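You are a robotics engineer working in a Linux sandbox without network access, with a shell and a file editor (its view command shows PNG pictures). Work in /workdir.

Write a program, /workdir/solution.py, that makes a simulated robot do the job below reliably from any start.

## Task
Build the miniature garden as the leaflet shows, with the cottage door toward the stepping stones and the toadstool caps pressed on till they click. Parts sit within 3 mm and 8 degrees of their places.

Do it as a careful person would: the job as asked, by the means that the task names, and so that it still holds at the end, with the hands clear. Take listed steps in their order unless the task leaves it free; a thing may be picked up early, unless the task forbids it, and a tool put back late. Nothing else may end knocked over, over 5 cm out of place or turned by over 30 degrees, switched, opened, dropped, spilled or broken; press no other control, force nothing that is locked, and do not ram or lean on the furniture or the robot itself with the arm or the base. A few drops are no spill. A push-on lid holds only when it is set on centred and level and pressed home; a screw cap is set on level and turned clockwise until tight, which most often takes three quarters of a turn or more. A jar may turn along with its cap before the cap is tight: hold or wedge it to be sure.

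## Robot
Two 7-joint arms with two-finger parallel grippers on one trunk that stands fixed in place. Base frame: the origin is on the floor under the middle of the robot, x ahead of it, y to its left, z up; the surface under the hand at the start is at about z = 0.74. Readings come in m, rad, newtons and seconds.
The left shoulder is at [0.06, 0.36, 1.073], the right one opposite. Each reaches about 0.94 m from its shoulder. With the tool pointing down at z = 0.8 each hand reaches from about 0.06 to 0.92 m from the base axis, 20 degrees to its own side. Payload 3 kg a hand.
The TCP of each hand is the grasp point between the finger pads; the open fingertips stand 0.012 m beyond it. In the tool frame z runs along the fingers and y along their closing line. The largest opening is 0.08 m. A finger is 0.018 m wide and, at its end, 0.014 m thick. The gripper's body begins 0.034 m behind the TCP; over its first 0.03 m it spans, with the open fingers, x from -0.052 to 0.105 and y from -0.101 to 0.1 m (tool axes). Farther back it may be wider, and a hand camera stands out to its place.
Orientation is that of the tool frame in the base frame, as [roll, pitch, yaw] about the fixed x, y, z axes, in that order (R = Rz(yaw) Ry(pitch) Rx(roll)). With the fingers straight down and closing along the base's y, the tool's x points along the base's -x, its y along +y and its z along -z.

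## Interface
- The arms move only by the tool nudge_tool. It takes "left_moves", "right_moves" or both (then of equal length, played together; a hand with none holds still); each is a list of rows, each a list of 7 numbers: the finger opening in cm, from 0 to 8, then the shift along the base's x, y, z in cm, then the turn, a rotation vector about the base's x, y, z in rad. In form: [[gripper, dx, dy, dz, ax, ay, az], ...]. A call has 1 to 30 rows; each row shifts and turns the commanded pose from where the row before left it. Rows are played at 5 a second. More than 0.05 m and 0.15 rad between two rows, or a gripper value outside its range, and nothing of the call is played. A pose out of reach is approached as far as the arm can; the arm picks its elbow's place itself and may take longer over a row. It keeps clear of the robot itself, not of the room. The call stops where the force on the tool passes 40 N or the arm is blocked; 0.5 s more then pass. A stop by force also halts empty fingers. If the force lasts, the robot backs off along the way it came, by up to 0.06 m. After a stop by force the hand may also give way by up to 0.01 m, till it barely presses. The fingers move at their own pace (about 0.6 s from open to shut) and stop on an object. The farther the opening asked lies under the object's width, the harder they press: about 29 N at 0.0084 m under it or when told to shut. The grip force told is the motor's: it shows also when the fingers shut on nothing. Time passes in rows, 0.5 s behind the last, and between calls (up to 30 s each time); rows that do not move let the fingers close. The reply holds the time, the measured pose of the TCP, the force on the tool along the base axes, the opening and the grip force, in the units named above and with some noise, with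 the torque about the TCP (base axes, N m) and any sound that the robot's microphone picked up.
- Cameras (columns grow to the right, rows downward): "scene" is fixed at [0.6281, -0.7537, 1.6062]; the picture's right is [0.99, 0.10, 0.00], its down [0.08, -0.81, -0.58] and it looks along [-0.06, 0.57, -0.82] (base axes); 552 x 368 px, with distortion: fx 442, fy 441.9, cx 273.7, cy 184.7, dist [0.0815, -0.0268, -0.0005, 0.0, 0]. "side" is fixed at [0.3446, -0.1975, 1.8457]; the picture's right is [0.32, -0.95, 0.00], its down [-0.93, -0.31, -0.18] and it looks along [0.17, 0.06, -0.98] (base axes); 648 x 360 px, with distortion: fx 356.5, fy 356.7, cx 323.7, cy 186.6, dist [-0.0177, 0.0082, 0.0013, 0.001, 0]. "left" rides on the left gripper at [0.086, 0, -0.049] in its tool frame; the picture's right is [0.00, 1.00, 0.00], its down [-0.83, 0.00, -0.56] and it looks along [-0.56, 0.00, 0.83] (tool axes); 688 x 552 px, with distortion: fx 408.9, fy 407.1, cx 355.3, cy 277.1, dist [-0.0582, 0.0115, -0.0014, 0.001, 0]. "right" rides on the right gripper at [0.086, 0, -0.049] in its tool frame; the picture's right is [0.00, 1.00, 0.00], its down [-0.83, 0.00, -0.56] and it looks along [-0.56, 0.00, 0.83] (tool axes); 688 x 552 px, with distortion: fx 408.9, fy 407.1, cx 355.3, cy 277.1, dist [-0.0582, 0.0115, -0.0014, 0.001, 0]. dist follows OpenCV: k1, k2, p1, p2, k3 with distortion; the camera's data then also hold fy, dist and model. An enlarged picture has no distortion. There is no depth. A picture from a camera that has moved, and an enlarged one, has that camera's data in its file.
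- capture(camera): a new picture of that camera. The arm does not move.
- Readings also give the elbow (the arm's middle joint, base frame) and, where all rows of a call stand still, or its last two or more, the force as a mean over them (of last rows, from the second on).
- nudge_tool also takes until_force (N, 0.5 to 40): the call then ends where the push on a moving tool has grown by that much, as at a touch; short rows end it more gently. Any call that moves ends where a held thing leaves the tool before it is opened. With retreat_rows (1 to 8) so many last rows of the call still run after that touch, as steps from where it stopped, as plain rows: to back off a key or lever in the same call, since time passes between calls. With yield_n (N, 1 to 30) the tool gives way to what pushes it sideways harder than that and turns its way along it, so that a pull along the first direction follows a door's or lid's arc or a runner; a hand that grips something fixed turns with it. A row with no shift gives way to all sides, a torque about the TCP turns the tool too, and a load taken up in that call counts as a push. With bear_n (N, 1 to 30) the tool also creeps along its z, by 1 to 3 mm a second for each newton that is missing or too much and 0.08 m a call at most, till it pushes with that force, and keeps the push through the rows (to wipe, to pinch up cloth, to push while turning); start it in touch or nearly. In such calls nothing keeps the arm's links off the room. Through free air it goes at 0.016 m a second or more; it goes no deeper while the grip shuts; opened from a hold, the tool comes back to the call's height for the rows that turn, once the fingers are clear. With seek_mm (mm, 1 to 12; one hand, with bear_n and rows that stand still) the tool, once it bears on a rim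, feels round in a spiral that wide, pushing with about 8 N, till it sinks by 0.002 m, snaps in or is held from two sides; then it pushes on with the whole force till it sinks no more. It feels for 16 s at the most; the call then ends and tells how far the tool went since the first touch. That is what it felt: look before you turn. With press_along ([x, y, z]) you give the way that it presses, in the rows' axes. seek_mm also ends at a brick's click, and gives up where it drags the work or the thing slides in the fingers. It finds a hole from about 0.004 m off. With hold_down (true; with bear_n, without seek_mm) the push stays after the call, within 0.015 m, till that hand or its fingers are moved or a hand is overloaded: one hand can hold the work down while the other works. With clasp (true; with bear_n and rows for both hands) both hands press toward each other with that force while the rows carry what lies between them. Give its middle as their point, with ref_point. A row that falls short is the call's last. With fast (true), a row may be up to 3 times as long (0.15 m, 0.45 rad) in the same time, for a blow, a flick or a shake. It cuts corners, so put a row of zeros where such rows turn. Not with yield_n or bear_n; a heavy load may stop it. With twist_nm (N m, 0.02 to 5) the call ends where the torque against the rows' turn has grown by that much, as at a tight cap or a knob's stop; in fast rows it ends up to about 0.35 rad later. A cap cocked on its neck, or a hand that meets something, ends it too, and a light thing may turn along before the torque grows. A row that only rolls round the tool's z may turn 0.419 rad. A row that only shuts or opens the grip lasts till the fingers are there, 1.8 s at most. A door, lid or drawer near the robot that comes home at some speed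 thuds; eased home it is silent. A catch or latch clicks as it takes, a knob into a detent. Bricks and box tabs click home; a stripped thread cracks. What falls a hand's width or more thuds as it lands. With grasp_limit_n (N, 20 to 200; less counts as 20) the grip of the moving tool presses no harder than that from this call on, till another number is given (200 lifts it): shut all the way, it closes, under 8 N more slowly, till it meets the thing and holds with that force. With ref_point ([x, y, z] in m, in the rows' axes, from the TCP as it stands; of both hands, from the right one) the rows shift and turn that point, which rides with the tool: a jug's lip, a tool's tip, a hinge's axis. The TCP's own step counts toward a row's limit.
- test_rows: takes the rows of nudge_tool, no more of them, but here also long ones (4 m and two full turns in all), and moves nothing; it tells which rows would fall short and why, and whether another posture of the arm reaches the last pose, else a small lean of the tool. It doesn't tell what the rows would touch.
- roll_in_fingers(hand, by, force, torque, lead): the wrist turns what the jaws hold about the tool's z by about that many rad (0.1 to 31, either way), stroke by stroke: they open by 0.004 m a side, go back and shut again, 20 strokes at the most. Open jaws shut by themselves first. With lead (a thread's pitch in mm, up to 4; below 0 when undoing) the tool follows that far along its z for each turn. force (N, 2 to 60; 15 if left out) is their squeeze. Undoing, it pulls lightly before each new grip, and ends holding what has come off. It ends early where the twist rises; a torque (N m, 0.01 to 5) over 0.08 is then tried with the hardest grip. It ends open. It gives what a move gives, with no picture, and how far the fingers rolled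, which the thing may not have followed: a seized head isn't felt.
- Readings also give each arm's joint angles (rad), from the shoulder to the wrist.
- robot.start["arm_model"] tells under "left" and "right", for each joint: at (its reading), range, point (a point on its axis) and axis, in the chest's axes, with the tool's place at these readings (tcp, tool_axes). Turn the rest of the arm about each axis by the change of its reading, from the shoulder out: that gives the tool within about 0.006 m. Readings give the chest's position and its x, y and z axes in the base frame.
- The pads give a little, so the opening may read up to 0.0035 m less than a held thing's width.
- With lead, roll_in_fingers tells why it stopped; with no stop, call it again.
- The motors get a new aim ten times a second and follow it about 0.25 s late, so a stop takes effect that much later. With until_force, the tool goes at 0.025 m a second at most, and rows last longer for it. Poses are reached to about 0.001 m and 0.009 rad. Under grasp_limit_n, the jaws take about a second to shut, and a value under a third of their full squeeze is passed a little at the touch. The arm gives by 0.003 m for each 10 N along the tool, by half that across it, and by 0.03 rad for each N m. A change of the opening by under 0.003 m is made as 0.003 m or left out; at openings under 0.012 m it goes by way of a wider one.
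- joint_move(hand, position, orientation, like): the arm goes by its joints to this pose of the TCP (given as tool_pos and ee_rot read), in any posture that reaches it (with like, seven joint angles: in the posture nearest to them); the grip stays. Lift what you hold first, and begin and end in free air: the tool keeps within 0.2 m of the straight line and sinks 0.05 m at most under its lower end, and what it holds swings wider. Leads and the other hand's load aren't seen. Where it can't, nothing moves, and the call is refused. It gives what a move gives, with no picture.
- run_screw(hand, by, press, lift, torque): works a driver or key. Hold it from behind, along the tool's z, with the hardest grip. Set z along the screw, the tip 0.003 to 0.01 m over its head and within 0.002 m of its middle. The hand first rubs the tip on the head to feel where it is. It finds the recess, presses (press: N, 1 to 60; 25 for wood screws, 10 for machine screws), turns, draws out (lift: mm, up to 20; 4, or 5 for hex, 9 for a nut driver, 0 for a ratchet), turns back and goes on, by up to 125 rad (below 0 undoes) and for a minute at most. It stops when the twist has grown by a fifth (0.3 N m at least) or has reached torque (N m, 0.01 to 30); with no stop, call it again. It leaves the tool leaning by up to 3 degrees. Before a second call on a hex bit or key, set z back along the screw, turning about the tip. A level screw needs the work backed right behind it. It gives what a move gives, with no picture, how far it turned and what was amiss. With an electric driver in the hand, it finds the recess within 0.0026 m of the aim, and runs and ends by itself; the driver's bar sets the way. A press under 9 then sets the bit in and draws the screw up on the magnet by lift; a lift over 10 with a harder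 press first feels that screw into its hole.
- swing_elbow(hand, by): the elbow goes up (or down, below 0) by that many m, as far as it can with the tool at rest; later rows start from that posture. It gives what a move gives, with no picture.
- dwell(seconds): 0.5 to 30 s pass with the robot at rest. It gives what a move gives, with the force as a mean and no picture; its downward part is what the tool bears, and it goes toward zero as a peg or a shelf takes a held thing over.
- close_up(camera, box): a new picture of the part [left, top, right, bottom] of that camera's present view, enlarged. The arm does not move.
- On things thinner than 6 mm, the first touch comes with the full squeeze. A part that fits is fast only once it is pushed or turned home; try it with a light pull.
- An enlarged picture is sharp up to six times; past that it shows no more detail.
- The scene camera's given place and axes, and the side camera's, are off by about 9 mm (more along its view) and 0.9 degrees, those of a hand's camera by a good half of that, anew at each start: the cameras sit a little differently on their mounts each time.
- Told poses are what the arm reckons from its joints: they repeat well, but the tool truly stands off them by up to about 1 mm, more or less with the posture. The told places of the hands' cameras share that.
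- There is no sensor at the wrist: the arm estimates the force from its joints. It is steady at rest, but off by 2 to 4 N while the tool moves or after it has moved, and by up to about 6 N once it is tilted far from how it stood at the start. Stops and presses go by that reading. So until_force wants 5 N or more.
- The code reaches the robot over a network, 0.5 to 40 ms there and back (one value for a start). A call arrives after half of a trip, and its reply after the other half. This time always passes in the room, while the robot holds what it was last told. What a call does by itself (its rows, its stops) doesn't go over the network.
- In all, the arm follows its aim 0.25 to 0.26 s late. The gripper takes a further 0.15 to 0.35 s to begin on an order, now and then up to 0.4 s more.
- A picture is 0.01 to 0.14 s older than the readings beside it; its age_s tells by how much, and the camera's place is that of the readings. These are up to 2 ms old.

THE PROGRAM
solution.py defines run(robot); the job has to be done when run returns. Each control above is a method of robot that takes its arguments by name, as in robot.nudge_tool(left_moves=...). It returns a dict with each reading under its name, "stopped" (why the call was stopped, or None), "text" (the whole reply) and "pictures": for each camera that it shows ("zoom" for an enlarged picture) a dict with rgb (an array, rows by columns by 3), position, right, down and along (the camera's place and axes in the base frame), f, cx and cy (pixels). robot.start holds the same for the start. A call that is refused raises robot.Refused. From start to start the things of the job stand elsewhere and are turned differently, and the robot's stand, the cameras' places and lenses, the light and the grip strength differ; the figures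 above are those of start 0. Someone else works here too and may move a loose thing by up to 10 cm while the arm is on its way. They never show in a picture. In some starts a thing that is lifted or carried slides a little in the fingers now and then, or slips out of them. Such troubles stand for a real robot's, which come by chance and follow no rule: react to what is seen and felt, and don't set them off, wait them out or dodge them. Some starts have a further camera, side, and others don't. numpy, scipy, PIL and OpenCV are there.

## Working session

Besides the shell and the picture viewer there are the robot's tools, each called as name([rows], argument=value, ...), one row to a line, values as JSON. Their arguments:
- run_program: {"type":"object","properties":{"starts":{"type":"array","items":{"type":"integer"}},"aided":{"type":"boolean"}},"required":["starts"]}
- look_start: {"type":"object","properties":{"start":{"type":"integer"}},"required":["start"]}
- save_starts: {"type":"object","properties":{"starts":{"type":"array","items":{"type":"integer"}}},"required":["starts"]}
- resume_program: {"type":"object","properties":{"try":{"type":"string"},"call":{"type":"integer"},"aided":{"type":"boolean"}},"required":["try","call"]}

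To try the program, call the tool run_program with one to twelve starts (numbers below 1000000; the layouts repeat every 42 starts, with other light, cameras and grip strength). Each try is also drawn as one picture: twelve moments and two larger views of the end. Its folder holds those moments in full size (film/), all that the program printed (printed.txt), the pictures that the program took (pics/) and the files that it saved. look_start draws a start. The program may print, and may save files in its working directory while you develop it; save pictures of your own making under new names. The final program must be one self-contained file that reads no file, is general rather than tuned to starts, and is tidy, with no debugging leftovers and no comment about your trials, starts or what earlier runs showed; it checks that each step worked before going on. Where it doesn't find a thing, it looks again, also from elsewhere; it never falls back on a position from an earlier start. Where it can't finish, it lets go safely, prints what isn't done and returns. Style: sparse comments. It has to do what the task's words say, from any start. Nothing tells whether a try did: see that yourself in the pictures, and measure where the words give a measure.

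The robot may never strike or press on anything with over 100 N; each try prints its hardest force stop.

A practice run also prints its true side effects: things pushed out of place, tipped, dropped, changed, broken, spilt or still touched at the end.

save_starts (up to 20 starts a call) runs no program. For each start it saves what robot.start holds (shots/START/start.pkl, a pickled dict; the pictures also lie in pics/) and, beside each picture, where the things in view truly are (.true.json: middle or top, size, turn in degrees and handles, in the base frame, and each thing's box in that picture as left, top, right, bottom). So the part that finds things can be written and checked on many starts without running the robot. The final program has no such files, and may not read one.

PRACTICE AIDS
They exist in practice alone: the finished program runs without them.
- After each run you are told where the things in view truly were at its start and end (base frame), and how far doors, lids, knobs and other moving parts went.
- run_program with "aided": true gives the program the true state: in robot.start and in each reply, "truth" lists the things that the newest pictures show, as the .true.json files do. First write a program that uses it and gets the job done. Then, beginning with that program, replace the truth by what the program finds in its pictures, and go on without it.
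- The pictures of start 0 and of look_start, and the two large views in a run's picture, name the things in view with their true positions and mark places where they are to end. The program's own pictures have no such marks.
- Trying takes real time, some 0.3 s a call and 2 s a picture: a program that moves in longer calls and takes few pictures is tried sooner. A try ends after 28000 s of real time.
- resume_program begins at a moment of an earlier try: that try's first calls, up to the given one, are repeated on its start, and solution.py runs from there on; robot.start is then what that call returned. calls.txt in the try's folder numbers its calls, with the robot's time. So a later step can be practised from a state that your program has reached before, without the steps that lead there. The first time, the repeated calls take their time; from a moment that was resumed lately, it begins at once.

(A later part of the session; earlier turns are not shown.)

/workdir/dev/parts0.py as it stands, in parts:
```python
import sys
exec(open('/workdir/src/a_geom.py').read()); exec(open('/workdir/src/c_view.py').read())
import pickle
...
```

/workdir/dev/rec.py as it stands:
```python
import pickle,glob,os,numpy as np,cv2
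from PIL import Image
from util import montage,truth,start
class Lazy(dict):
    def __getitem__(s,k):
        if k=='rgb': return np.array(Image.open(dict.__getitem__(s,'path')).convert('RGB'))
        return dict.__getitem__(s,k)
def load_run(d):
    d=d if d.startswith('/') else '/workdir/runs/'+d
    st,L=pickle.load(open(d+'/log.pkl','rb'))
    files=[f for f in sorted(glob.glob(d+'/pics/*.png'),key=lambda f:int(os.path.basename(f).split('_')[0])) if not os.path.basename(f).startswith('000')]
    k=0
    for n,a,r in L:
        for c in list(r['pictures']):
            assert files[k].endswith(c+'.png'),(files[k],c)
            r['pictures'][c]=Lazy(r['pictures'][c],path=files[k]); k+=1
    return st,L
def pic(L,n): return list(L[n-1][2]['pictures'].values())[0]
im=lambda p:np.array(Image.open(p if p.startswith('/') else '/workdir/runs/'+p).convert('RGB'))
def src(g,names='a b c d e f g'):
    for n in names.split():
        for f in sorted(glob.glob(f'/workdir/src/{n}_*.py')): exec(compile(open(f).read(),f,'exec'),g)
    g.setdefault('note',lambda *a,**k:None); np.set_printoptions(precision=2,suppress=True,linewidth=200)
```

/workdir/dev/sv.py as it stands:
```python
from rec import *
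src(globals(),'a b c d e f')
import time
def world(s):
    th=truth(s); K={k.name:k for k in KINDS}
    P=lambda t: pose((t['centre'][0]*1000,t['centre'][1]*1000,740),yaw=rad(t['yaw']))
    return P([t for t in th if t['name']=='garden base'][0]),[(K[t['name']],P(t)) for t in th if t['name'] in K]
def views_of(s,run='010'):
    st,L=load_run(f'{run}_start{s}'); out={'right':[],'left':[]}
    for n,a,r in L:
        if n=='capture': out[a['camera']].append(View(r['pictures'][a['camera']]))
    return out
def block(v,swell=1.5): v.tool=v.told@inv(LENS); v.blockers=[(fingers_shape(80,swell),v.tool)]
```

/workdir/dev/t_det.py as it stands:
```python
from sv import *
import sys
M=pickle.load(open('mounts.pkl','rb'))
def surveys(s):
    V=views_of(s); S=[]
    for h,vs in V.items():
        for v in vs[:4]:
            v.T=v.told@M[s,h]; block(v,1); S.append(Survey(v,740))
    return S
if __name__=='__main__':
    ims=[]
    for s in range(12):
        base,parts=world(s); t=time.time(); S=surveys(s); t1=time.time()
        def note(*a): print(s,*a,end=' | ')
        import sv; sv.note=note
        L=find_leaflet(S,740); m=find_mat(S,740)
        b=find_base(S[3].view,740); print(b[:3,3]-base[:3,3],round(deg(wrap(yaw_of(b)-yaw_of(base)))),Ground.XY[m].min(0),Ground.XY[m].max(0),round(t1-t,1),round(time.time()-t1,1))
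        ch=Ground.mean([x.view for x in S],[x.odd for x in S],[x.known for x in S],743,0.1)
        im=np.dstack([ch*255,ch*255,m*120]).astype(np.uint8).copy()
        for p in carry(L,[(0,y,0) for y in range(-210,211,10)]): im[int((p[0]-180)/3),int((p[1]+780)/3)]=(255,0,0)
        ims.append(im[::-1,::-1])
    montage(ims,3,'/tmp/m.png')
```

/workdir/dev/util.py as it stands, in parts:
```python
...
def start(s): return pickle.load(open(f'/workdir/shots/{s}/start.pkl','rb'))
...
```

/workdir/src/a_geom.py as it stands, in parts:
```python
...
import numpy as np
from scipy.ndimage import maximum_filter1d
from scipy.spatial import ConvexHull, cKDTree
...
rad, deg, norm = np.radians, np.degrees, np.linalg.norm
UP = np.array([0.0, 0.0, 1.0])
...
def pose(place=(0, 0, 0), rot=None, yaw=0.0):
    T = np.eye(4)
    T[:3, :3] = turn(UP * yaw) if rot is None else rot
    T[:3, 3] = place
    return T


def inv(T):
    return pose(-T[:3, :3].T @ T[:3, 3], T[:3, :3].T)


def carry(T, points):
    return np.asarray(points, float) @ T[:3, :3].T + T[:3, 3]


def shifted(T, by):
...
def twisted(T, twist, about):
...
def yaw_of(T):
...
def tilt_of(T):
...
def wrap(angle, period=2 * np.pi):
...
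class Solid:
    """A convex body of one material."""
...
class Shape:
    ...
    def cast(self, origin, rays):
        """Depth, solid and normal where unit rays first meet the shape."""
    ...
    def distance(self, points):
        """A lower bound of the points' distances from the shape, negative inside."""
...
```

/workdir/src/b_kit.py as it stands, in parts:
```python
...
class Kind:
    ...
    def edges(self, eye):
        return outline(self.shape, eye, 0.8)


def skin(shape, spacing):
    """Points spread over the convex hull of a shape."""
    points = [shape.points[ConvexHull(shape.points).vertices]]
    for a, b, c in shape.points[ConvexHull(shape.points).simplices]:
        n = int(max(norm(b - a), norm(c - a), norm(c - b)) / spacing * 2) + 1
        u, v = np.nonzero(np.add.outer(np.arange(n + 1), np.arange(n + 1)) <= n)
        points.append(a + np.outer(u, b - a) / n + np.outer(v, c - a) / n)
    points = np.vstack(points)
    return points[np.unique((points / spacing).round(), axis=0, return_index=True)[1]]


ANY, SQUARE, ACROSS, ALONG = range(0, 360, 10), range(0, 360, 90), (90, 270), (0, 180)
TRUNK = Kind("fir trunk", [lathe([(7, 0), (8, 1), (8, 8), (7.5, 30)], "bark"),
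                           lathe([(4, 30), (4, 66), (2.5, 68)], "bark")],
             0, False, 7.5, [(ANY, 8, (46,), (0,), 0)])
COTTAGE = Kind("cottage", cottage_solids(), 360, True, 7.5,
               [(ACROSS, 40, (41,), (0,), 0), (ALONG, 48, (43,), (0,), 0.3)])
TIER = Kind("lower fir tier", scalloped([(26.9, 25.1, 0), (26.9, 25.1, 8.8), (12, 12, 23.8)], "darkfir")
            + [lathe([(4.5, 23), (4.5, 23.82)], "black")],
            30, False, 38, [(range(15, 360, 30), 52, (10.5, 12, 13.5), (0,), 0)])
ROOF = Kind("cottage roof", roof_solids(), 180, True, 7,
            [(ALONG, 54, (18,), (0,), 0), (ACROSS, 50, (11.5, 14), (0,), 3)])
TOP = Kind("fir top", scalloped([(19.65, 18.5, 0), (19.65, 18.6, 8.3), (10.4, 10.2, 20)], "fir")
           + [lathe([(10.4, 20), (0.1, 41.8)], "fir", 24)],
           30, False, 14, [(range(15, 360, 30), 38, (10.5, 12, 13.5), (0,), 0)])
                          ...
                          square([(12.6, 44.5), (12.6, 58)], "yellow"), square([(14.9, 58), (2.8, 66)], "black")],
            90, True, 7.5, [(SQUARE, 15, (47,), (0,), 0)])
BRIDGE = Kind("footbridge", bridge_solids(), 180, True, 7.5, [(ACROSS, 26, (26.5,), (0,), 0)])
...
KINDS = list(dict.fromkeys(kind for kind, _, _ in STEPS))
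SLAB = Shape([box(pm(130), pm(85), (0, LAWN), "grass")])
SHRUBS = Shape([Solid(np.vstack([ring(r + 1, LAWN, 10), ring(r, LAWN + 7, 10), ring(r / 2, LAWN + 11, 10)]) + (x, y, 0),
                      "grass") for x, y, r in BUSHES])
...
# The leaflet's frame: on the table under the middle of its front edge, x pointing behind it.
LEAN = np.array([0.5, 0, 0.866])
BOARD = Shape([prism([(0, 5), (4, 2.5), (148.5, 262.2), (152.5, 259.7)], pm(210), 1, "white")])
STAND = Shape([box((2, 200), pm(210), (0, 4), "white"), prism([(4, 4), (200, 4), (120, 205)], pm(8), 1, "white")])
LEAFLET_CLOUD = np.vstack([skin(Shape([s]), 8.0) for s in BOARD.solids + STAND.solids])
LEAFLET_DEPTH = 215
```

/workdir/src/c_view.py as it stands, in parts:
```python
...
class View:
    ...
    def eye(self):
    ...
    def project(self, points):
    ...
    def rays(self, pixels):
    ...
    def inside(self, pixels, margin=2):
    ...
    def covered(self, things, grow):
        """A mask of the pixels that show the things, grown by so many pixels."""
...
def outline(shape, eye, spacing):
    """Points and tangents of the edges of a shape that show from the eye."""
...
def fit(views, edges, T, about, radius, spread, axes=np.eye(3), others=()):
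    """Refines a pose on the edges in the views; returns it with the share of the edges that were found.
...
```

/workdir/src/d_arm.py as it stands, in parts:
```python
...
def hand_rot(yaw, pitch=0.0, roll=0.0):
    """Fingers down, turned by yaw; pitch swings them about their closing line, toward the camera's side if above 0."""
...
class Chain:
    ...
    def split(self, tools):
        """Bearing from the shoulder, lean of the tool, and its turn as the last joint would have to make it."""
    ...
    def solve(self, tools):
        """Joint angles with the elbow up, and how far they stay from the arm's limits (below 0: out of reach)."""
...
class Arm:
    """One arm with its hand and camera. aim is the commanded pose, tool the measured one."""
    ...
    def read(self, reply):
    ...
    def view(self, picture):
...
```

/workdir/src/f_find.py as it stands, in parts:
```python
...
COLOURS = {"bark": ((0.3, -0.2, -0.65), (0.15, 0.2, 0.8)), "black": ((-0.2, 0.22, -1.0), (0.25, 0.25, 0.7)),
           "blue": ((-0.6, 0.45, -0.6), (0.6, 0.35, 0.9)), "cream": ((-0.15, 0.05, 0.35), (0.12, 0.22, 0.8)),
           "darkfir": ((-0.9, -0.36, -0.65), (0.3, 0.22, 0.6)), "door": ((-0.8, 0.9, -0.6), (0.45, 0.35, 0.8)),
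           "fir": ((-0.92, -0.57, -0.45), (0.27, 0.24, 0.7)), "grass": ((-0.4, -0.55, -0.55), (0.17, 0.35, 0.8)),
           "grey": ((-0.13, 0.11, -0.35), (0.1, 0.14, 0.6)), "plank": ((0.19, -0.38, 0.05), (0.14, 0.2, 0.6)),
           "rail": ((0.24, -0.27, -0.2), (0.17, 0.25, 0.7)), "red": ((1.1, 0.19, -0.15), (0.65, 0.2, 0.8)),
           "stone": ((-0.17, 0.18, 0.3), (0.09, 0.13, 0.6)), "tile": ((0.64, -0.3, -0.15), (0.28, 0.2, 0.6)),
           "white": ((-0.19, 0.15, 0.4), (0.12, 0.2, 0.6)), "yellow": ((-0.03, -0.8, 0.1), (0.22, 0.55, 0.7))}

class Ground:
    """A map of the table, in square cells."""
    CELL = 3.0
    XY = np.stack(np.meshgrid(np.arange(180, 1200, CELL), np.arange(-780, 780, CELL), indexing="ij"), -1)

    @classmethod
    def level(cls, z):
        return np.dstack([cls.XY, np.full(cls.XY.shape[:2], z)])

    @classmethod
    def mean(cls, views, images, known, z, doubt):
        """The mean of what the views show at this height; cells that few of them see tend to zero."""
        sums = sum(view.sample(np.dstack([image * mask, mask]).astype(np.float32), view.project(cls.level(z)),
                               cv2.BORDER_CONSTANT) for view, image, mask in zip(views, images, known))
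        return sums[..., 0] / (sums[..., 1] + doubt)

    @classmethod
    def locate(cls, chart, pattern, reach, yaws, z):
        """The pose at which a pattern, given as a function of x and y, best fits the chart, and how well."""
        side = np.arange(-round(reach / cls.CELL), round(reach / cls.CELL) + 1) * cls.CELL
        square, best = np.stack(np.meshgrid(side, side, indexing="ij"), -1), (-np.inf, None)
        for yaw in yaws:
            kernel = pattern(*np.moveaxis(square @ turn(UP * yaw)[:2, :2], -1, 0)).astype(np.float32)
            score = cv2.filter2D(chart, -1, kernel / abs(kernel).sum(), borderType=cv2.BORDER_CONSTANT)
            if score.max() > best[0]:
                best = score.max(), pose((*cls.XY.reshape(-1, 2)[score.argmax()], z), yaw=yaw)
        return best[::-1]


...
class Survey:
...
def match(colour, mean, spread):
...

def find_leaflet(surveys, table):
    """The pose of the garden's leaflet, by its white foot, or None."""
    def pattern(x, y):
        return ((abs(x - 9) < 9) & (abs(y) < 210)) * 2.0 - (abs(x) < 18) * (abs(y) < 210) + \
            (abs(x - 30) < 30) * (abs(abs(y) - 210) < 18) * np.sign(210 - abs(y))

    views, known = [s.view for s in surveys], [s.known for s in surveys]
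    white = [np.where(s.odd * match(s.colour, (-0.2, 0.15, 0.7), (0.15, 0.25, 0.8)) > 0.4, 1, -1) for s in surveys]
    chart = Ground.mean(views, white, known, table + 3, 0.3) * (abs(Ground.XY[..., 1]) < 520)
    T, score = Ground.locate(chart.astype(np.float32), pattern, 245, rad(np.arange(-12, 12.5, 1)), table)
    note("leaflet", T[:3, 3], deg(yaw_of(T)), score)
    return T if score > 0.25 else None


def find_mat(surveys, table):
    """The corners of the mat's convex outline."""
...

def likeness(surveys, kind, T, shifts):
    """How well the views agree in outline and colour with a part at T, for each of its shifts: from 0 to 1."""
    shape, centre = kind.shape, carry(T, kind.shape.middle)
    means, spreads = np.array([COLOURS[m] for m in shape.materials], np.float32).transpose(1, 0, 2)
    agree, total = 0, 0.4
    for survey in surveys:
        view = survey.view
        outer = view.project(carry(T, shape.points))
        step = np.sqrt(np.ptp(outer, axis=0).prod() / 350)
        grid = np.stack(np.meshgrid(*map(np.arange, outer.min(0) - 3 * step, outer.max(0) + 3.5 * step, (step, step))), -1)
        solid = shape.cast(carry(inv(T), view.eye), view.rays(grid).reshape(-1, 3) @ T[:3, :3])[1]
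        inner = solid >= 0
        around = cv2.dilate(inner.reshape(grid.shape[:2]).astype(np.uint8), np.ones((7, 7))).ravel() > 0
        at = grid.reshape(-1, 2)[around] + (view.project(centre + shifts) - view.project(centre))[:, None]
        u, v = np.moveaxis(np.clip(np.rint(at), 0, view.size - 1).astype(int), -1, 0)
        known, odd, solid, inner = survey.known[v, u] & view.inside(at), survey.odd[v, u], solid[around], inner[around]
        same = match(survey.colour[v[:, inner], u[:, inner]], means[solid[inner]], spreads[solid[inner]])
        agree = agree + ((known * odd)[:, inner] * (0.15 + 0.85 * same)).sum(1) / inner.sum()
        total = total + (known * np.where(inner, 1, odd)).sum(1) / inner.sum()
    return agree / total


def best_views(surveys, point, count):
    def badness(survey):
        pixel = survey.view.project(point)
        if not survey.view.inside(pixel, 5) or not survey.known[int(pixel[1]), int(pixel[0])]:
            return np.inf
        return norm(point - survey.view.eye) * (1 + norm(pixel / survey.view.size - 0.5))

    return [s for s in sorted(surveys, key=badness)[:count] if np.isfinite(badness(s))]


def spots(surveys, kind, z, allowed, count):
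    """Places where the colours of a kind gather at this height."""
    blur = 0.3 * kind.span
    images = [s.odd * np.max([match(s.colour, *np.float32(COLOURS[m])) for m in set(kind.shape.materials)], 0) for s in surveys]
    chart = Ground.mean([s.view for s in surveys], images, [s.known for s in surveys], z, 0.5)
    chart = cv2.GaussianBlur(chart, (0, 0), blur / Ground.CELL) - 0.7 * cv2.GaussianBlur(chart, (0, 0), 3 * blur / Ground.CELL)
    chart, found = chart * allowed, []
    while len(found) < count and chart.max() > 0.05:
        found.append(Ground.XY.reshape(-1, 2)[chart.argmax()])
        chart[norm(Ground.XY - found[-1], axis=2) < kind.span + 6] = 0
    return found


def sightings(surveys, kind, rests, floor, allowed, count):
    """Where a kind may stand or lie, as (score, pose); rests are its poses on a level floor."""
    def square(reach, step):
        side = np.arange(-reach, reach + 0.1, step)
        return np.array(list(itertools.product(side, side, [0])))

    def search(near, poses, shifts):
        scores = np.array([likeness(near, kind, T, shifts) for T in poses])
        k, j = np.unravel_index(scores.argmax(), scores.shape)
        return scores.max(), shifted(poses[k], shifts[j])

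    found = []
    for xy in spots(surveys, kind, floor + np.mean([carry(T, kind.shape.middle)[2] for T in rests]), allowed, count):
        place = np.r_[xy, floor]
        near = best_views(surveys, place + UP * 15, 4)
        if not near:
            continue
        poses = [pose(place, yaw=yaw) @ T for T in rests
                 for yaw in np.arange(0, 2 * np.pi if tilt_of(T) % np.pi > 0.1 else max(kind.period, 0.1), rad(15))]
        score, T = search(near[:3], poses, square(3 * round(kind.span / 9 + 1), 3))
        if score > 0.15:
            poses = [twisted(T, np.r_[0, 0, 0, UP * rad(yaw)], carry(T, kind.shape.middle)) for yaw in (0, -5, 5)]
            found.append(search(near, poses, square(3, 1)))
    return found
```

View /tmp/m.png

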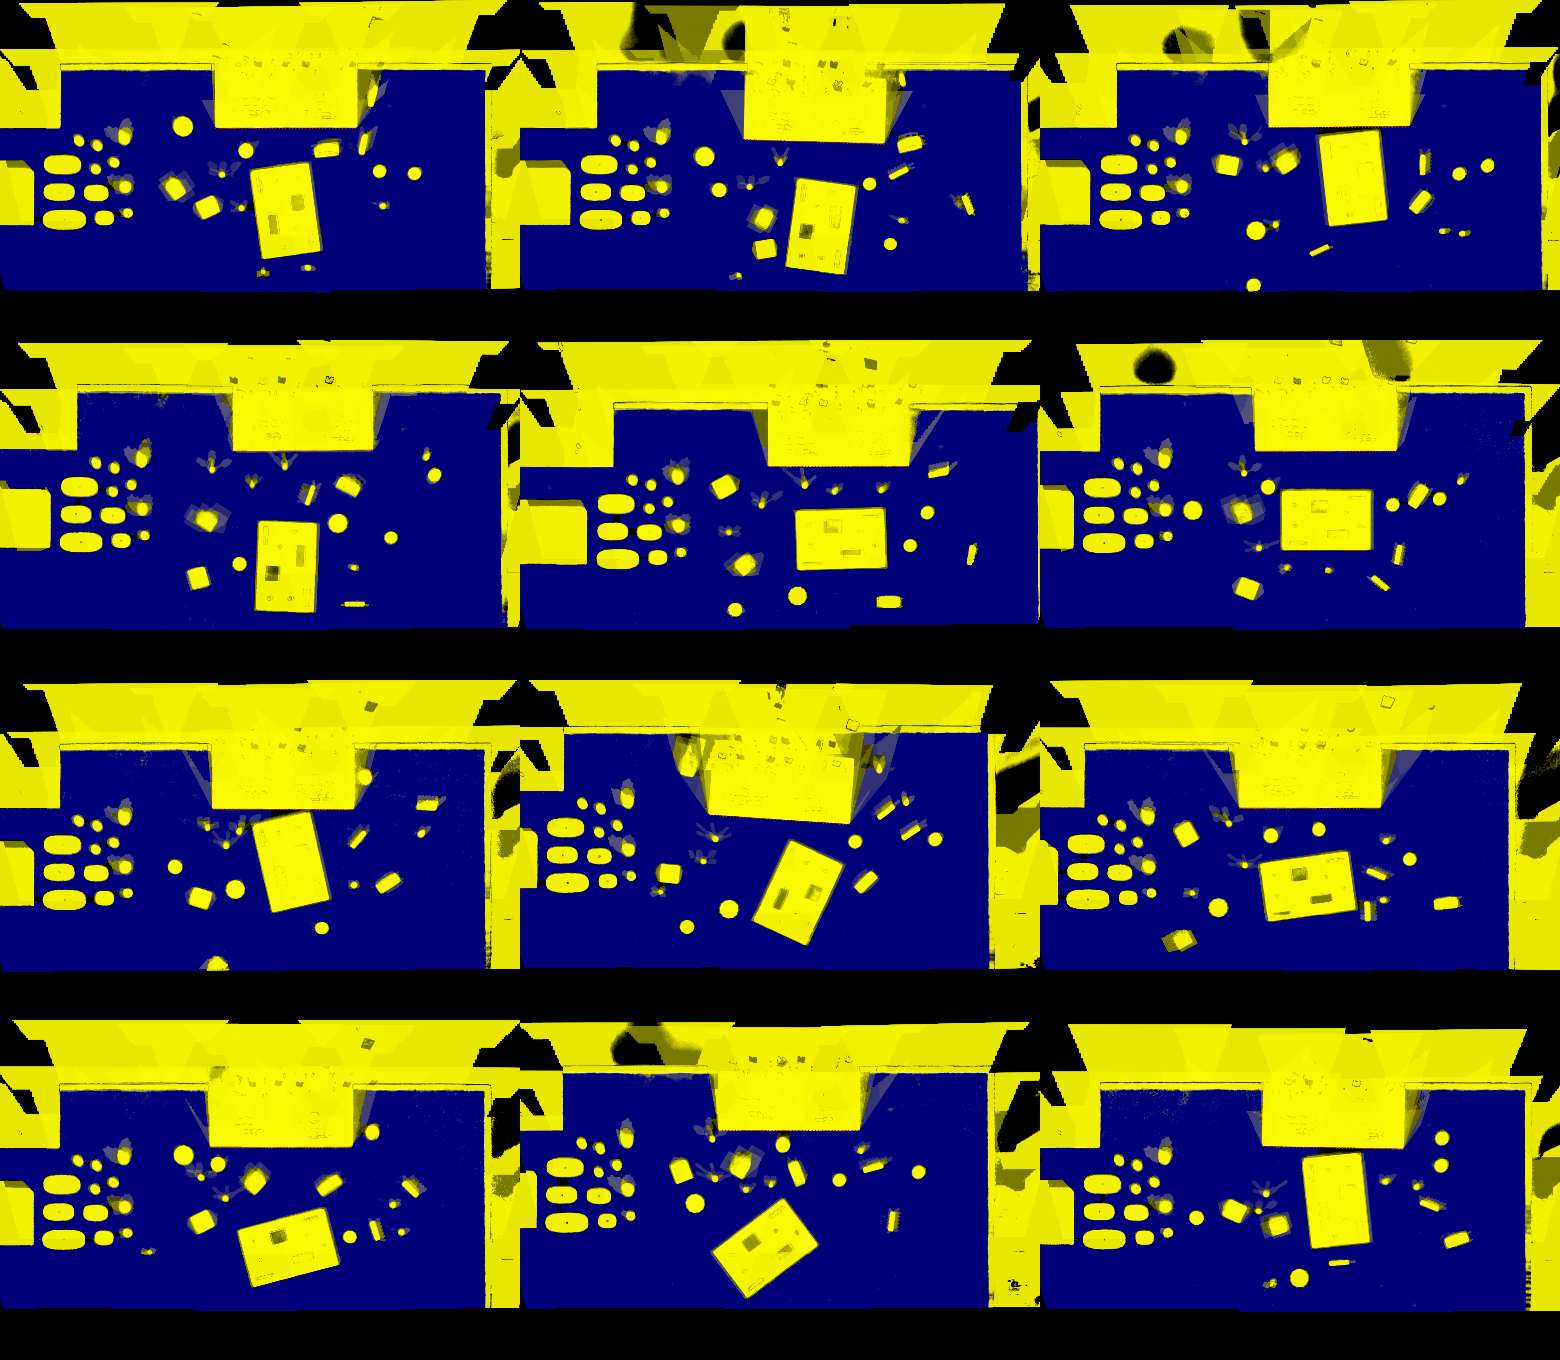

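```bash
cd /workdir/dev && cat > t_det2.py <<'E'
from t_det import *
import sv
rows=[]
for s in map(int,sys.argv[1:]):
    base,parts=world(s); S=surveys(s); t=time.time()
    L=find_leaflet(S,740); m=find_mat(S,740)
    for x in S:
        x.known&=~x.view.covered([(BOARD,L),(STAND,L)],2)
        x.odd[x.view.covered([(SLAB,base),(SHRUBS,base)],2)]=0
    hull=cv2.convexHull(np.argwhere(m)[:,::-1].astype(np.int32)); allowed=cv2.erode(cv2.fillConvexPoly(np.zeros(m.shape,np.uint8),hull,1),np.ones((5,5)))>0
    print('start',s,end=': ')
    for k in KINDS:
        f=sorted(sightings(S,k,[np.eye(4)],740,allowed,8),key=lambda c:-c[0]); out=[]
        n=sum(kk is k for kk,_ in parts)
        for sc,T in f[:n+1]:
            kk,TT=min(parts,key=lambda p:norm(p[1][:2,3]-T[:2,3])); d=norm(TT[:2,3]-T[:2,3])
            out.append(('%d'%(sc*100))+(('(d%.0f)'%d if d>2.5 else '')+('(y%.0f)'%deg(wrap(yaw_of(T)-yaw_of(TT),k.period)) if k.keyed and abs(wrap(yaw_of(T)-yaw_of(TT),k.period))>rad(7) else '') if kk is k and d<15 else '!'+(kk.name.split()[-1][:4] if d<30 else '')))
        print(k.name.split()[-1],*out,end=' | ')
    print(round(time.time()-t))
E
(python3 t_det2.py 0 1 2 3 4 5 > /tmp/o1 & python3 t_det2.py 6 7 8 9 10 11 >/tmp/o2; wait; cat /tmp/o1 /tmp/o2)
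```

```text
start 0: trunk 58 20! | cottage 51 38! | tier 56 30!top | roof 59 38(d14)(y65) | top 53 53 | chimney 53 31!stem | post 49 27! | footbridge 56 15! | fence 49 38 37(d12) | stem 56 55 39!chim | cap 50 48 48(d4) | 18
start 1: trunk 60 21!foot | cottage 56 35! | tier 62 60(d3) | roof 59 21!foot | top 58 46(d7) | chimney 47(y-8) 31!cott | post 60 25! | footbridge 58 24! | fence 55 52 33! | stem 56 50 43!chim | cap 50 45 45(d5) | 19
start 2: trunk 49 21!foot | cottage 59 32! | tier 59 58 | roof 60 40(d12)(y35) | top 52 49(d4) | chimney 59 43!stem | post 53 24! | footbridge 61 25! | fence 54 31! 30! | stem 60 59 37!cott | cap 48 47 47 | 20
start 3: trunk 61 40(d8) | cottage 53 31! | tier 62 51(d6) | roof 59 40!roof | top 59 39(d10) | chimney 59 35!stem | post 49(y-9) 25! | footbridge 53 15! | fence 50 28! 28! | stem 60 59 58 | cap 50 47 47 | 16
start 4: trunk 57 23!foot | cottage 45 31! | tier 50 | roof 55 40(d13)(y-33) | top 55 34!tier | chimney 55 36!stem | post 21! 19! | footbridge 48 | fence 52 47 27! | stem 57 56 40!cott | cap 49 49 49 | 16
start 5: trunk 54 20!foot | cottage 54 36(d13)(y-112) | tier 64 29!top | roof 58 20!foot | top 57 37!tier | chimney 43 38!stem | post 50(y-32) 26! | footbridge 56 | fence 54 47 31! | stem 63 56 38!fenc | cap 50 50 50 | 17
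start 6: trunk 55 24!foot | cottage 40(d6)(y92) 33! | tier 59 47(d6) | roof 63 44!roof | top 54 35(d10) | chimney 43(y17) 27!cott | post 43 25! | footbridge 59 16! | fence 41 40 26!cott | stem 49(d3) 45 39!cott | cap 46 42 42 | 17
start 7: trunk 60 20!foot | cottage 53(d11)(y-77) 44(d10)(y-77) | tier 59 | roof 64 45(d11) | top 54 40(d8) | chimney 55 38!stem | post 53(y8) 22! | footbridge 59 19! | fence 50 50 29!stem | stem 56 54 44!cott | cap 47 47 46 | 19
start 8: trunk 58 22!foot | cottage 54(y-178) 42! | tier 61 55(d3) | roof 61 45(d14)(y60) | top 56 33!tier | chimney 56 35!stem | post 48(y25) 22! | footbridge 59 | fence 57 52 34! | stem 63 61 38!fenc | cap 50 50 50 | 18
start 9: trunk 57 21!foot | cottage 55 41! | tier 60(d3) 31!top | roof 51 39!roof | top 54(d3) 31!tier | chimney 49 30!fenc | post 46 25! | footbridge 56 15! | fence 50 50 28! | stem 55 54 39!fenc | cap 47 46 43 | 17
start 10: trunk 55 20!foot | cottage 57 50(d5) | tier 63 31!top | roof 67 46!roof | top 57 43(d6) | chimney 63 41!stem | post 41(d4)(y22) 20! | footbridge 55 24! | fence 57 55 28! | stem 61 60 45!cott | cap 51 51 47(d3) | 16
start 11: trunk 59 24!foot | cottage 52 33! | tier 52 28!top | roof 61 38!roof | top 59 34!tier | chimney 46(y19) 34!stem | post 50(y8) 26! | footbridge 57 16! | fence 53 29! 27! | stem 53 53 36!fenc | cap 46 45 45 | 18
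```

```bash
cd /workdir && python3 - <<'E'
p='src/f_find.py'; s=open(p).read()
a=s.index('def likeness'); b=s.index('def best_views')
s=s[:a]+'''def likeness(surveys, kind, T, shifts=np.zeros((1, 3))):
    """How well the views agree in outline and colour with a part at T, for each of its shifts: from 0 to 1."""
    shape, centre = kind.shape, carry(T, kind.shape.middle)
    means, spreads = np.array([COLOURS[m] for m in shape.materials], np.float32).transpose(1, 0, 2)
    agree, total = 0, 0.2
    for survey in surveys:
        view = survey.view
        outer = view.project(carry(T, shape.points))
        step = np.sqrt(np.ptp(outer, axis=0).prod() / 350)
        rim = 2 + 3 * step
        grid = np.stack(np.meshgrid(*map(np.arange, outer.min(0) - rim, outer.max(0) + rim, (step, step))), -1)
        solid = shape.cast(carry(inv(T), view.eye), view.rays(grid).reshape(-1, 3) @ T[:3, :3])[1]
        away = cv2.distanceTransform((solid < 0).reshape(grid.shape[:2]).astype(np.uint8), cv2.DIST_L2, 3).ravel() * step
        used = (solid >= 0) | (away < rim + step / 2) & (away > 2 + step / 2)
        at = grid.reshape(-1, 2)[used] + (view.project(centre + shifts) - view.project(centre))[:, None]
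        u, v = np.moveaxis(np.clip(np.rint(at), 0, view.size - 1).astype(int), -1, 0)
        known, odd, solid = survey.known[v, u] & view.inside(at), survey.odd[v, u], solid[used]
        inner = solid >= 0
        same = match(survey.colour[v[:, inner], u[:, inner]], means[solid[inner]], spreads[solid[inner]])
        agree = agree + ((known * odd)[:, inner] * (0.1 + 0.9 * np.minimum(1.5 * same, 1))).sum(1) / inner.sum()
        total = total + (known * np.where(inner, 1, odd)).sum(1) / inner.sum()
    return agree / total


'''+s[b:]
s=s.replace('''        if score > 0.15:
''','''        if score > 0.3:
''').replace('''            found.append(search(near, poses, square(3, 1)))
    return found
''','''            found.append(search(near, poses, square(3, 1)))
    found.sort(key=lambda sighting: -sighting[0])
    return [a for k, a in enumerate(found) if all(norm(a[1][:2, 3] - b[1][:2, 3]) > kind.span for b in found[:k])]
''')
open(p,'w').write(s)
p='dev/t_det2.py'; s=open(p).read()
s=s.replace("allowed,8)","allowed,20)").replace("            kk,TT=","            T,sh=fit([x.view for x in best_views(S,T[:3,3],4)],k.edges,T,T[:3,3],k.span,(1,1,.3,1e-4,1e-4,.1 if k.period else 1e-4))\n            kk,TT=").replace("'%d'%(sc*100)","'%d/%d'%(sc*100,sh*100)").replace("x.odd[x.view.covered([(SLAB,base),(SHRUBS,base)],2)]=0","x.known&=~x.view.covered([(SLAB,base),(SHRUBS,base)],3)")
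open(p,'w').write(s)
E
cd dev; (python3 t_det2.py 0 1 2 3 4 5 > /tmp/o1 & python3 t_det2.py 6 7 8 9 10 11 >/tmp/o2; wait; cat /tmp/o1 /tmp/o2)
```

```text
start 0: trunk 84/74 30/40!foot | cottage 73/76 43/38! | tier 81/76 39/30!top | roof 87/83 | top 80/75 49/38!tier | chimney 70/73 44/40!stem | post 70/77 43/37! | footbridge 82/65 | fence 76/66 64/67 37/34! | stem 82/70 80/67 54/38!chim | cap 76/78 73/75 | 60
start 1: trunk 86/84 32/54!roof | cottage 73/81 51/36! | tier 83/86 35/31!top | roof 85/89 | top 83/81 55/39!tier | chimney 69/84 45/56!stem | post 79/79 44/41! | footbridge 83/72 31/37! | fence 82/67 74/78 44/39! | stem 75/76 75/73 62/43!chim | cap 79/77 73/77 | 60
start 2: trunk 72/88 30/39!foot | cottage 82/85 46/53! | tier 77/90 41/34!top | roof 84/80 | top 74/77 51/39!tier | chimney 82/77 61/36!stem | post 75/85 39/37! | footbridge 85/53 32/39! | fence 82/62 61/61 41/34! | stem 85/67 84/74 63/49!chim | cap 77/78 74/68 | 56
start 3: trunk 84/79 49/53(d6) | cottage 71/67 45/47! | tier 82/74 32/37!top | roof 85/69 | top 81/77 52/42!tier | chimney 83/64 50/42!stem | post 71/64 38/42! | footbridge 77/54 32/35! | fence 76/61 72/56 40/42! | stem 85/65(d3) 82/51 66/43!chim | cap 76/65 71/52 | 54
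start 4: trunk 85/73 33/39!foot | cottage 61/60(y180) 46/34! | tier 74/82 | roof 82/69 | top 78/69 46/38!tier | chimney 74/69 51/37!stem | post 70/69 42/36! | footbridge 75/49 | fence 81/58 76/51 38/44! | stem 83/70 79/65 54/40!chim | cap 77/65 76/65 | 54
start 5: trunk 75/79 32/39! | cottage 74/61 48/39! | tier 82/65 38/25!top | roof 82/71 | top 79/57 55/39!tier | chimney 55/69 54/40!stem | post 70/61 41/35! | footbridge 83/49 33/37! | fence 79/65 69/57 43/26! | stem 89/60 78/54 50/42!fenc | cap 80/67 78/65 | 59
start 6: trunk 81/70 34/47!foot | cottage 61/67 43/49! | tier 80/82 39/31!top | roof 86/74 | top 78/64 45/42!tier | chimney 66/79 48/38!stem | post 73/71 41/40! | footbridge 81/53 | fence 73/64 65/60 35/37!cott | stem 77/67 73/76 55/44!chim | cap 71/67 66/68 | 59
start 7: trunk 83/88 | cottage 64/34(d10)(y-66) 47/45! | tier 79/90 | roof 87/79 | top 78/90 53/38!tier | chimney 73/75 57/30!stem | post 67/56(y40) 46/42! | footbridge 83/49 33/43! | fence 80/52 78/61 43/30! | stem 87/67 86/65 54/38!cott | cap 76/67 71/60 | 52
start 8: trunk 80/79 34/38!foot | cottage 73/74(y180) 54/40! | tier 82/67 42/31!top | roof 87/60 | top 80/66 49/40!tier | chimney 78/60 50/36!stem | post 79/73 36/42! | footbridge 82/58 | fence 82/55 76/58 45/30! | stem 91/72 88/57 57/37!chim | cap 78/70 77/65 | 52
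start 9: trunk 85/56 31/36!foot | cottage 80/62 46/38! | tier 80/56 41/30!top | roof 73/71 | top 76/48 49/35!tier | chimney 72/64 44/40!stem | post 69/55 42/42! | footbridge 83/53 | fence 78/51 77/54 38/30! | stem 86/61 86/59 57/34!chim | cap 75/61 70/72 | 62
start 10: trunk 79/90 | cottage 75/89 50/48! | tier 83/91 41/34!top | roof 88/80 | top 81/84 53/48!tier | chimney 83/71 58/44!stem | post 62/86 46/45! | footbridge 80/63 35/37! | fence 86/64 80/62 40/37! | stem 84/77 84/79 63/42!chim | cap 77/73 76/73 | 58
start 11: trunk 84/79 34/36!foot | cottage 71/73 44/43! | tier 74/91 37/36!top | roof 81/69 | top 81/69 47/35!tier | chimney 62/74 50/40!stem | post 68/67 44/40! | footbridge 79/36 33/33! | fence 76/55 61/45 37/33! | stem 81/61 80/62 53/32!chim | cap 72/68 71/62 | 58
```

```bash
cd /workdir && grep -h -A14 "STEP 1[23]" runs/009_start4/printed.txt runs/009_start3/printed.txt | grep -v "refit\|base" | cut -c1-190; cd dev; python3 - <<'E'
from rec import *
st,L=load_run('009_start4')
for i,(n,a,r) in enumerate(L):
    if 'heard' in r['text']: print(i+1,[k for k in r if not k.startswith(('left','right'))]); print(r['text']); break
S=set()
for d in ['008_start0','009_start2','009_start3','009_start4','009_start5']:
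    for n,a,r in load_run(d)[1]:
        if r['stopped']: S.add(r['stopped'][:12]+r['stopped'][60:])
print(list(S)[:5])
E
```

```text
241 STEP 12 toadstool cap right 0.0 (32, 0, 0, 0)
246 grip 30.7 32 [-0.2 -0.3  2.4] [-0.32  1.03  0.19]
248 held [-0.18  1.18  0.53] [-0.04 -0.07 -0.05] tilt 0.19 0.88
253 held [-0.03  0.02 -0.17] [ 0.07 -0.35  0.03] tilt 0.68 0.87
254 hover [0.12 0.27 9.3 ] [-0.5  0.   1.4]
255 down [0.26 0.92 1.2 ] [-0.2 -1.   2.5] stopped in row 8 (right hand): the force on the tool changed by as muc False
256 press [ 0.76  0.52 -0.2 ] [-1.5 -0.9  4.6] stopped in row 15 (right hand): the force on the tool changed by as mu True
257 eased [-0.44  0.32  0.2 ] [ 0.3 -0.7  0.1]
260 STEP 13 toadstool cap right 0.05 (32, 0, 0, 0)
265 grip 31.2 32 [0.6 0.5 1.5] [ 0.66  0.09 -0.4 ]
267 held [-0.25 -0.07  0.63] [ 0.01  0.21 -0.02] tilt 0.13 0.91
271 held [ 0.28  0.06 -0.35] [-0.11 -0.25  0.05] tilt 0.49 0.87
272 hover [ 0.89  0.36 10.09] [-0.5 -0.2  0.1]
273 down [1.27 0.35 0.99] [-0.4 -1.1  2. ] stopped in row 8 (right hand): the force on the tool changed by as muc False
274 press [ 2.03  0.25 -4.11] [-5.1 -2.4 22.4]  True
275 eased [ 1.93  0.25 -4.11] [-4.5 -2.2 20.4]
real time 745 cpu 48
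--
239 STEP 12 toadstool cap right 0.11 (32, 0, 0, 0)
244 grip 31.0 32 [-1.8  1.   0. ] [-0.04 -0.53 -0.28]
246 held [ 0.03 -0.02  0.6 ] [0.03 0.05 0.02] tilt 0.12 0.91
250 held [ 0.2   0.09 -0.18] [-0.11  0.05  0.  ] tilt 0.51 0.89
251 hover [-0.49  0.5   9.69] [-0.9 -0.1  0.1]
252 down [0.31 0.7  0.99] [-1.5 -0.9  2.1] stopped in row 8 (right hand): the force on the tool changed by as muc False
253 press [ 0.68  1.58 -4.71] [-2.8  0.  21. ]  True
254 eased [ 0.86  1.4  -4.61] [-4.2  1.4 19.5]
257 STEP 13 toadstool cap right 0.01 (32, 0, 0, 0)
262 grip 30.9 32 [-1.1 -0.8 -0.4] [ 0.27 -0.02  0.6 ]
264 held [0.3  0.37 0.65] [ 0.13 -0.02  0.03] tilt 0.07 0.9
269 held [ 0.04  0.08 -0.17] [ 0.05 -0.6  -0.03] tilt 0.7 0.87
270 hover [ 0.96  0.23 10.04] [-1.2  0.2 -0.1]
271 down [1.13 0.32 1.54] [-2.   0.4  0.7] stopped in row 8 (right hand): the force on the tool changed by as muc False
272 press [ 2.91  0.87 -2.95] [-3.4 -3.2 21.7]  True
273 eased [ 2.5   0.59 -3.15] [-2.3 -1.5 18.4]
real time 711 cpu 48
256 ['stopped', 'text', 'time_s', 'chest position', 'chest axes', 'heard', 'stopped in row 15 (right hand)', 'pictures']
time_s: 484.9
left_tool_pos: [0.5989, 0.5601, 1.0999]
left_ee_rot: [-3.138, -0.003, -3.133]
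left_ft_force: [-0.9, 0.6, 1.1]
left_torque: [-0.17, -0.02, 0.02]
left_opening: 0.0598
left_grip_force: 0.1
left_joint angles: [-0.14, 0.066, -0.222, 1.913, 0.017, 1.169, -0.358]
left_elbow: [0.1579, 0.3918, 1.3829]
right_tool_pos: [0.5827, -0.0911, 0.7925]
right_ee_rot: [-3.14, -0.012, -0.141]
right_ft_force: [-1.5, -0.9, 4.6]
right_torque: [0.01, 0.05, 0.15]
right_opening: 0.0307
right_grip_force: 26.1
right_joint angles: [0.176, 0.595, 0.284, 2.058, -0.333, 0.52, -2.295]
right_elbow: [0.2949, -0.2949, 1.29]
right joints allow a turn about the tool's z of: [5.236, -1.745]
chest position: [-0.0001, -0.0001, 1.073]
chest axes: [[1.0, 0.0, 0.0001], [0.0, 1.0, 0.0], [-0.0001, 0.0, 1.0]]
heard: snap
stopped in row 15 (right hand): the force on the tool changed by as much as was asked; the commanded pose now lies on the row's line, as far along as the tool got
["stopped in r by as much as was asked; the commanded pose now lies on the row's line, as far along as the tool got", "stopped in rby as much as was asked; the commanded pose now lies on the row's line, as far along as the tool got", "stopped in rd by as much as was asked; the commanded pose now lies on the row's line, as far along as the tool got"]
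```

```bash
cd /workdir/dev && cat > /tmp/a.py <<'E'
import sys; sys.path.insert(0,'/workdir/dev')
from t_det import *
for s in (0,3,5,7,9,10):
    base,parts=world(s); S=surveys(s)
    for x in (S[3],S[7]):
        m=x.view.covered([(SLAB,base)],0)&x.known; c=x.colour[m]; c=c[(c[:,0]<-0.15)&(c[:,1]<-0.3)]
        print(s,np.percentile(c,3,axis=0),np.median(c,0),np.percentile(c,97,axis=0))
st=start(0)
class R: start=st
for side in('left','right'):
    a=Arm(R,side)
    P=[pose((x,y*a.sign,z),hand_rot(0,rad(15))) for x,y,z in ((450,450,1120),(720,430,1080),(680,100,1100),(450,130,1120),(420,130,1120))]
    print(a.chain.solve(np.array(P)))
E
python3 /tmp/a.py
```

```text
0 [-0.5  -1.16 -0.64] [-0.44 -0.84 -0.01] [-0.31 -0.51  0.17]
0 [-0.49 -1.25 -0.94] [-0.42 -0.84 -0.05] [-0.3  -0.51  0.18]
3 [-0.47 -1.14 -0.6 ] [-0.39 -0.84 -0.04] [-0.26 -0.53  0.2 ]
3 [-0.45 -1.16 -1.31] [-0.37 -0.82 -0.04] [-0.26 -0.52  0.11]
5 [-0.5  -1.14 -0.89] [-0.42 -0.83 -0.11] [-0.28 -0.5   0.05]
5 [-0.5  -1.16 -0.91] [-0.45 -0.82 -0.07] [-0.3  -0.52  0.1 ]
7 [-0.46 -1.24 -0.67] [-0.37 -0.82 -0.14] [-0.24 -0.53  0.  ]
7 [-0.48 -1.2  -0.75] [-0.4  -0.83 -0.07] [-0.29 -0.55  0.11]
9 [-0.51 -1.19 -0.55] [-0.44 -0.85 -0.04] [-0.3  -0.48  0.14]
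9 [-0.5  -1.23 -0.8 ] [-0.42 -0.86 -0.02] [-0.29 -0.52  0.18]
10 [-0.41 -1.27 -0.83] [-0.31 -0.82 -0.08] [-0.24 -0.55  0.05]
10 [-0.49 -1.17 -0.7 ] [-0.4  -0.85 -0.1 ] [-0.28 -0.53  0.07]
(array([[-0.2 , -0.32, -0.  ,  2.25, -0.05,  1.47, -0.19],
       [-0.1 ,  0.57, -0.  ,  1.2 , -0.03,  1.64, -0.1 ],
       [ 0.37,  0.59,  0.  ,  1.11,  0.09,  1.69,  0.37],
       [ 0.48, -0.18,  0.  ,  2.11,  0.12,  1.45,  0.45],
       [ 0.51, -0.26,  0.  ,  2.19,  0.13,  1.44,  0.48]]), array([0.71, 0.62, 0.53, 0.85, 0.77]))
(array([[-0.2 , -0.32, -0.  ,  2.25, -0.05,  1.47, -0.19],
       [-0.1 ,  0.57, -0.  ,  1.2 , -0.03,  1.64, -0.1 ],
       [ 0.37,  0.59,  0.  ,  1.11,  0.09,  1.69,  0.37],
       [ 0.48, -0.18,  0.  ,  2.11,  0.12,  1.44,  0.45],
       [ 0.51, -0.26,  0.  ,  2.19,  0.13,  1.44,  0.48]]), array([0.71, 0.62, 0.53, 0.85, 0.77]))
```

```bash
cd /workdir && python3 - <<'E'
p='src/f_find.py'; s=open(p).read()
a=s.index('def find_leaflet'); b=s.index('def likeness')
s=s[:a]+'''def find_leaflets(surveys, table):
    """The poses of the leaflets in view, by their white feet."""
    def pattern(x, y):
        along, ends = abs(y - 210) < 210, abs(abs(y - 210) - 210) < 18
        return (abs(x) < 18) * along * np.sign(x) + (abs(x - 30) < 30) * ends * (2 * along - 1)

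    views, known = [s.view for s in surveys], [s.known for s in surveys]
    white = [np.where(s.odd * match(s.colour, (-0.2, 0.15, 0.7), (0.15, 0.25, 0.8)) > 0.4, 1, -1) for s in surveys]
    chart, found = Ground.mean(views, white, known, table + 3, 0.3) * (Ground.XY[..., 0] < 950), []
    while len(found) < 2:
        T, score = Ground.locate(chart.astype(np.float32), pattern, 445, rad(np.arange(-12, 12.5, 1)), table)
        T = T @ pose((0, 210, 0))
        note("leaflet", T[:3, 3], deg(yaw_of(T)), score)
        if score < 0.22:
            break
        found.append(T)
        chart[abs(Ground.XY[..., 1] - T[1, 3]) < 280] = 0
    return found


def find_mat(surveys, table):
    """The cells within the outline of the mat."""
    chart = Ground.mean([s.view for s in surveys], [1 - s.odd for s in surveys], [s.known for s in surveys], table, 0.1)
    solid = cv2.morphologyEx((chart > 0.6).astype(np.uint8), cv2.MORPH_OPEN, np.ones((9, 9)))
    _, labels, stats, _ = cv2.connectedComponentsWithStats(solid)
    hull = cv2.convexHull(cv2.findNonZero((labels == 1 + stats[1:, cv2.CC_STAT_AREA].argmax()).astype(np.uint8)))
    return cv2.fillConvexPoly(np.zeros_like(solid), hull, 1) > 0


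def find_clutter(surveys, table, allowed):
    """Points that fill whatever else stands on the table."""
    views, odd, known = zip(*((s.view, s.odd, s.known) for s in surveys))
    heights = table + np.arange(4, 125, 8)
    solid = np.array([(Ground.mean(views, odd, known, z, 0.3) > 0.73) & allowed for z in heights])
    labels = label(binary_opening(solid, np.ones((1, 3, 3))))[0]
    solid = np.isin(labels, np.setdiff1d(labels[0], [0]))
    k, i, j = np.nonzero(solid & ~binary_erosion(solid))
    return np.c_[Ground.XY[i, j], heights[k] + 4][(i + j) % 2 == 0]


'''+s[b:]
a=s.index('def spots')
s=s[:a]+'''def spots(surveys, kind, z, allowed):
    """Places where the colours of a kind gather at this height, the likeliest first."""
    blur = 0.3 * kind.span / Ground.CELL
    images = [s.odd * np.max([match(s.colour, *np.float32(COLOURS[m])) for m in set(kind.shape.materials)], 0) for s in surveys]
    chart = Ground.mean([s.view for s in surveys], images, [s.known for s in surveys], z, 0.5)
    chart = (cv2.GaussianBlur(chart, (0, 0), blur) - 0.7 * cv2.GaussianBlur(chart, (0, 0), 3 * blur)) * allowed
    for _ in range(24):
        if chart.max() < 0.04:
            break
        xy = Ground.XY.reshape(-1, 2)[chart.argmax()]
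        chart[norm(Ground.XY - xy, axis=2) < kind.span + 6] = 0
        yield xy


def examine(surveys, kind, rests, place):
    """The best pose of a kind near a place on a level floor, with a score from 0 to 2."""
    def search(seen, poses, reach, step):
        side = np.arange(-reach, reach + 0.1, step)
        shifts = np.array(list(itertools.product(side, side, [0])))
        scores = np.array([likeness(seen, kind, T, shifts) for T in poses])
        k, j = np.unravel_index(scores.argmax(), scores.shape)
        return scores.max(), shifted(poses[k], shifts[j])

    near = best_views(surveys, place + UP * 15, 4)
    if not near:
        return 0, None
    poses = [pose(place, yaw=yaw) @ T for T in rests
             for yaw in np.arange(0, 2 * np.pi if tilt_of(T) % np.pi > 0.1 else max(kind.period, 0.1), rad(15))]
    score, T = search(near[:3], poses, 3 * round(kind.span / 9 + 1), 3)
    if score < 0.4:
        return score, T
    poses = [twisted(T, np.r_[0, 0, 0, UP * rad(yaw)], carry(T, kind.shape.middle)) for yaw in (0, -5, 5)]
    score, T = search(near, poses, 3, 1)
    T, share = fit([s.view for s in near], kind.edges, T, carry(T, kind.shape.middle), kind.shape.radius, kind.play(T, 1))
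    return score + share, T
'''
s=s.replace('''           "white": ((-0.19''','''           "lawn": ((-0.4, -0.82, -0.2), (0.17, 0.45, 1.2)),
           "white": ((-0.19''').replace("np.arange(-780, 780, CELL)","np.arange(-800, 800, CELL)")
open(p,'w').write(s)

p='src/a_geom.py'; s=open(p).read()
s=s.replace("import maximum_filter1d","import binary_erosion, binary_opening, label, maximum_filter1d")
open(p,'w').write(s)

p='src/b_kit.py'; s=open(p).read()
s=s.replace('''        return outline(self.shape, eye, 0.8)
''','''        return outline(self.shape, eye, 0.8)

    def play(self, T, slack):
        """How far a loose part at T may be off in each of its six freedoms, if it is slack mm off along the table."""
        swing = min(slack / self.span, 0.15)
        if tilt_of(T) < 0.01:
            return slack, slack, 0.3, 1e-4, 1e-4, swing if self.period else 1e-4
        return slack, slack, 0.7, 0.03, 0.03, swing

    def turns(self):
        """The turns about its axis with which it may be set in."""
        return np.arange(0, 6.28, self.period if self.keyed else rad(10))

    def rests(self):
        """The poses other than upright in which it can lie on a level floor, its middle over the origin."""
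        cells = np.mgrid[tuple(slice(a + 0.7, b, 1.5) for a, b in zip(self.shape.low, self.shape.high))].reshape(3, -1).T
        weight, found = cells[self.shape.distance(cells) < 0].mean(0), {}
        planes = Solid(self.shape.points, "").planes
        for plane in sorted(planes, key=lambda p: -p[:3] @ weight - p[3]):
            foot = weight - plane[:3] * (plane[:3] @ weight + plane[3])
            side = np.arctan2(plane[1], plane[0]) % self.period if self.keyed and abs(plane[2]) < 0.95 else 0
            key = round(np.arccos(-plane[2]) / 0.5), round(side / 0.8) % max(round(self.period / 0.8), 1)
            if key[0] and key not in found and (planes[:, :3] @ foot + planes[:, 3]).max() < 0.05:
                R = Rotation.align_vectors([-UP], [plane[:3]])[0].as_matrix()
                found[key] = pose((*(-R @ self.shape.middle)[:2], -plane[3]), R)
        return list(found.values())
''').replace("[(SQUARE, 15, (47,), (0,), 0)]","[(SQUARE, 13, (47,), (0,), 0)]").replace("LEAFLET_DEPTH = 215\n","").replace("LEAN = np.array([0.5, 0, 0.866])\n","")
open(p,'w').write(s)
E
cd dev && python3 - <<'E'
from sv import *
for k in KINDS:
    print(k.name,[(round(deg(tilt_of(T))),(T[2,:3]).round(2).tolist(),round(carry(T,k.shape.points)[:,2].min(),1)) for T in k.rests()])
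E
```

```text
fir trunk [(91, [0.77, 0.63, -0.02], np.float64(-0.0)), (180, [-0.0, 0.0, -1.0], np.float64(0.0))]
cottage [(90, [-0.0, 1.0, 0.0], np.float64(0.0)), (90, [-0.0, -1.0, -0.0], np.float64(-0.0)), (89, [1.0, 0.0, 0.02], np.float64(0.0)), (89, [-1.0, 0.0, 0.02], np.float64(0.0)), (45, [0.0, 0.71, 0.71], np.float64(0.0)), (180, [-0.0, 0.0, -1.0], np.float64(0.0))]
lower fir tier [(180, [-0.0, 0.0, -1.0], np.float64(0.0)), (135, [0.43, 0.57, -0.7], np.float64(-0.0))]
cottage roof [(141, [0.0, 0.62, -0.78], np.float64(-0.0)), (90, [1.0, 0.0, 0.0], np.float64(0.0))]
fir top [(119, [0.62, 0.62, -0.49], np.float64(-0.0)), (180, [-0.0, 0.0, -1.0], np.float64(0.0))]
chimney [(87, [1.0, -0.0, 0.06], np.float64(-0.0)), (180, [-0.0, 0.0, -1.0], np.float64(0.0))]
lamp post [(91, [-0.0, -1.0, -0.01], np.float64(-0.0)), (87, [-0.63, -0.77, 0.04], np.float64(-0.0)), (180, [-0.0, 0.0, -1.0], np.float64(0.0))]
footbridge [(90, [0.0, 1.0, 0.0], np.float64(-0.0)), (175, [0.08, 0.0, -1.0], np.float64(-0.0)), (106, [0.96, 0.0, -0.27], np.float64(-0.0)), (90, [1.0, 0.0, 0.0], np.float64(0.0))]
picket fence [(98, [0.0, 0.99, -0.14], np.float64(-0.0)), (180, [-0.0, 0.0, -1.0], np.float64(0.0)), (92, [-1.0, 0.0, -0.04], np.float64(-0.0))]
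toadstool stem [(88, [0.77, 0.63, 0.04], np.float64(-0.0)), (100, [0.76, 0.62, -0.18], np.float64(-0.0)), (180, [-0.0, 0.0, -1.0], np.float64(0.0))]
toadstool cap [(171, [0.1, 0.13, -0.99], np.float64(-0.0)), (90, [0.63, 0.77, 0.0], np.float64(0.0))]
```

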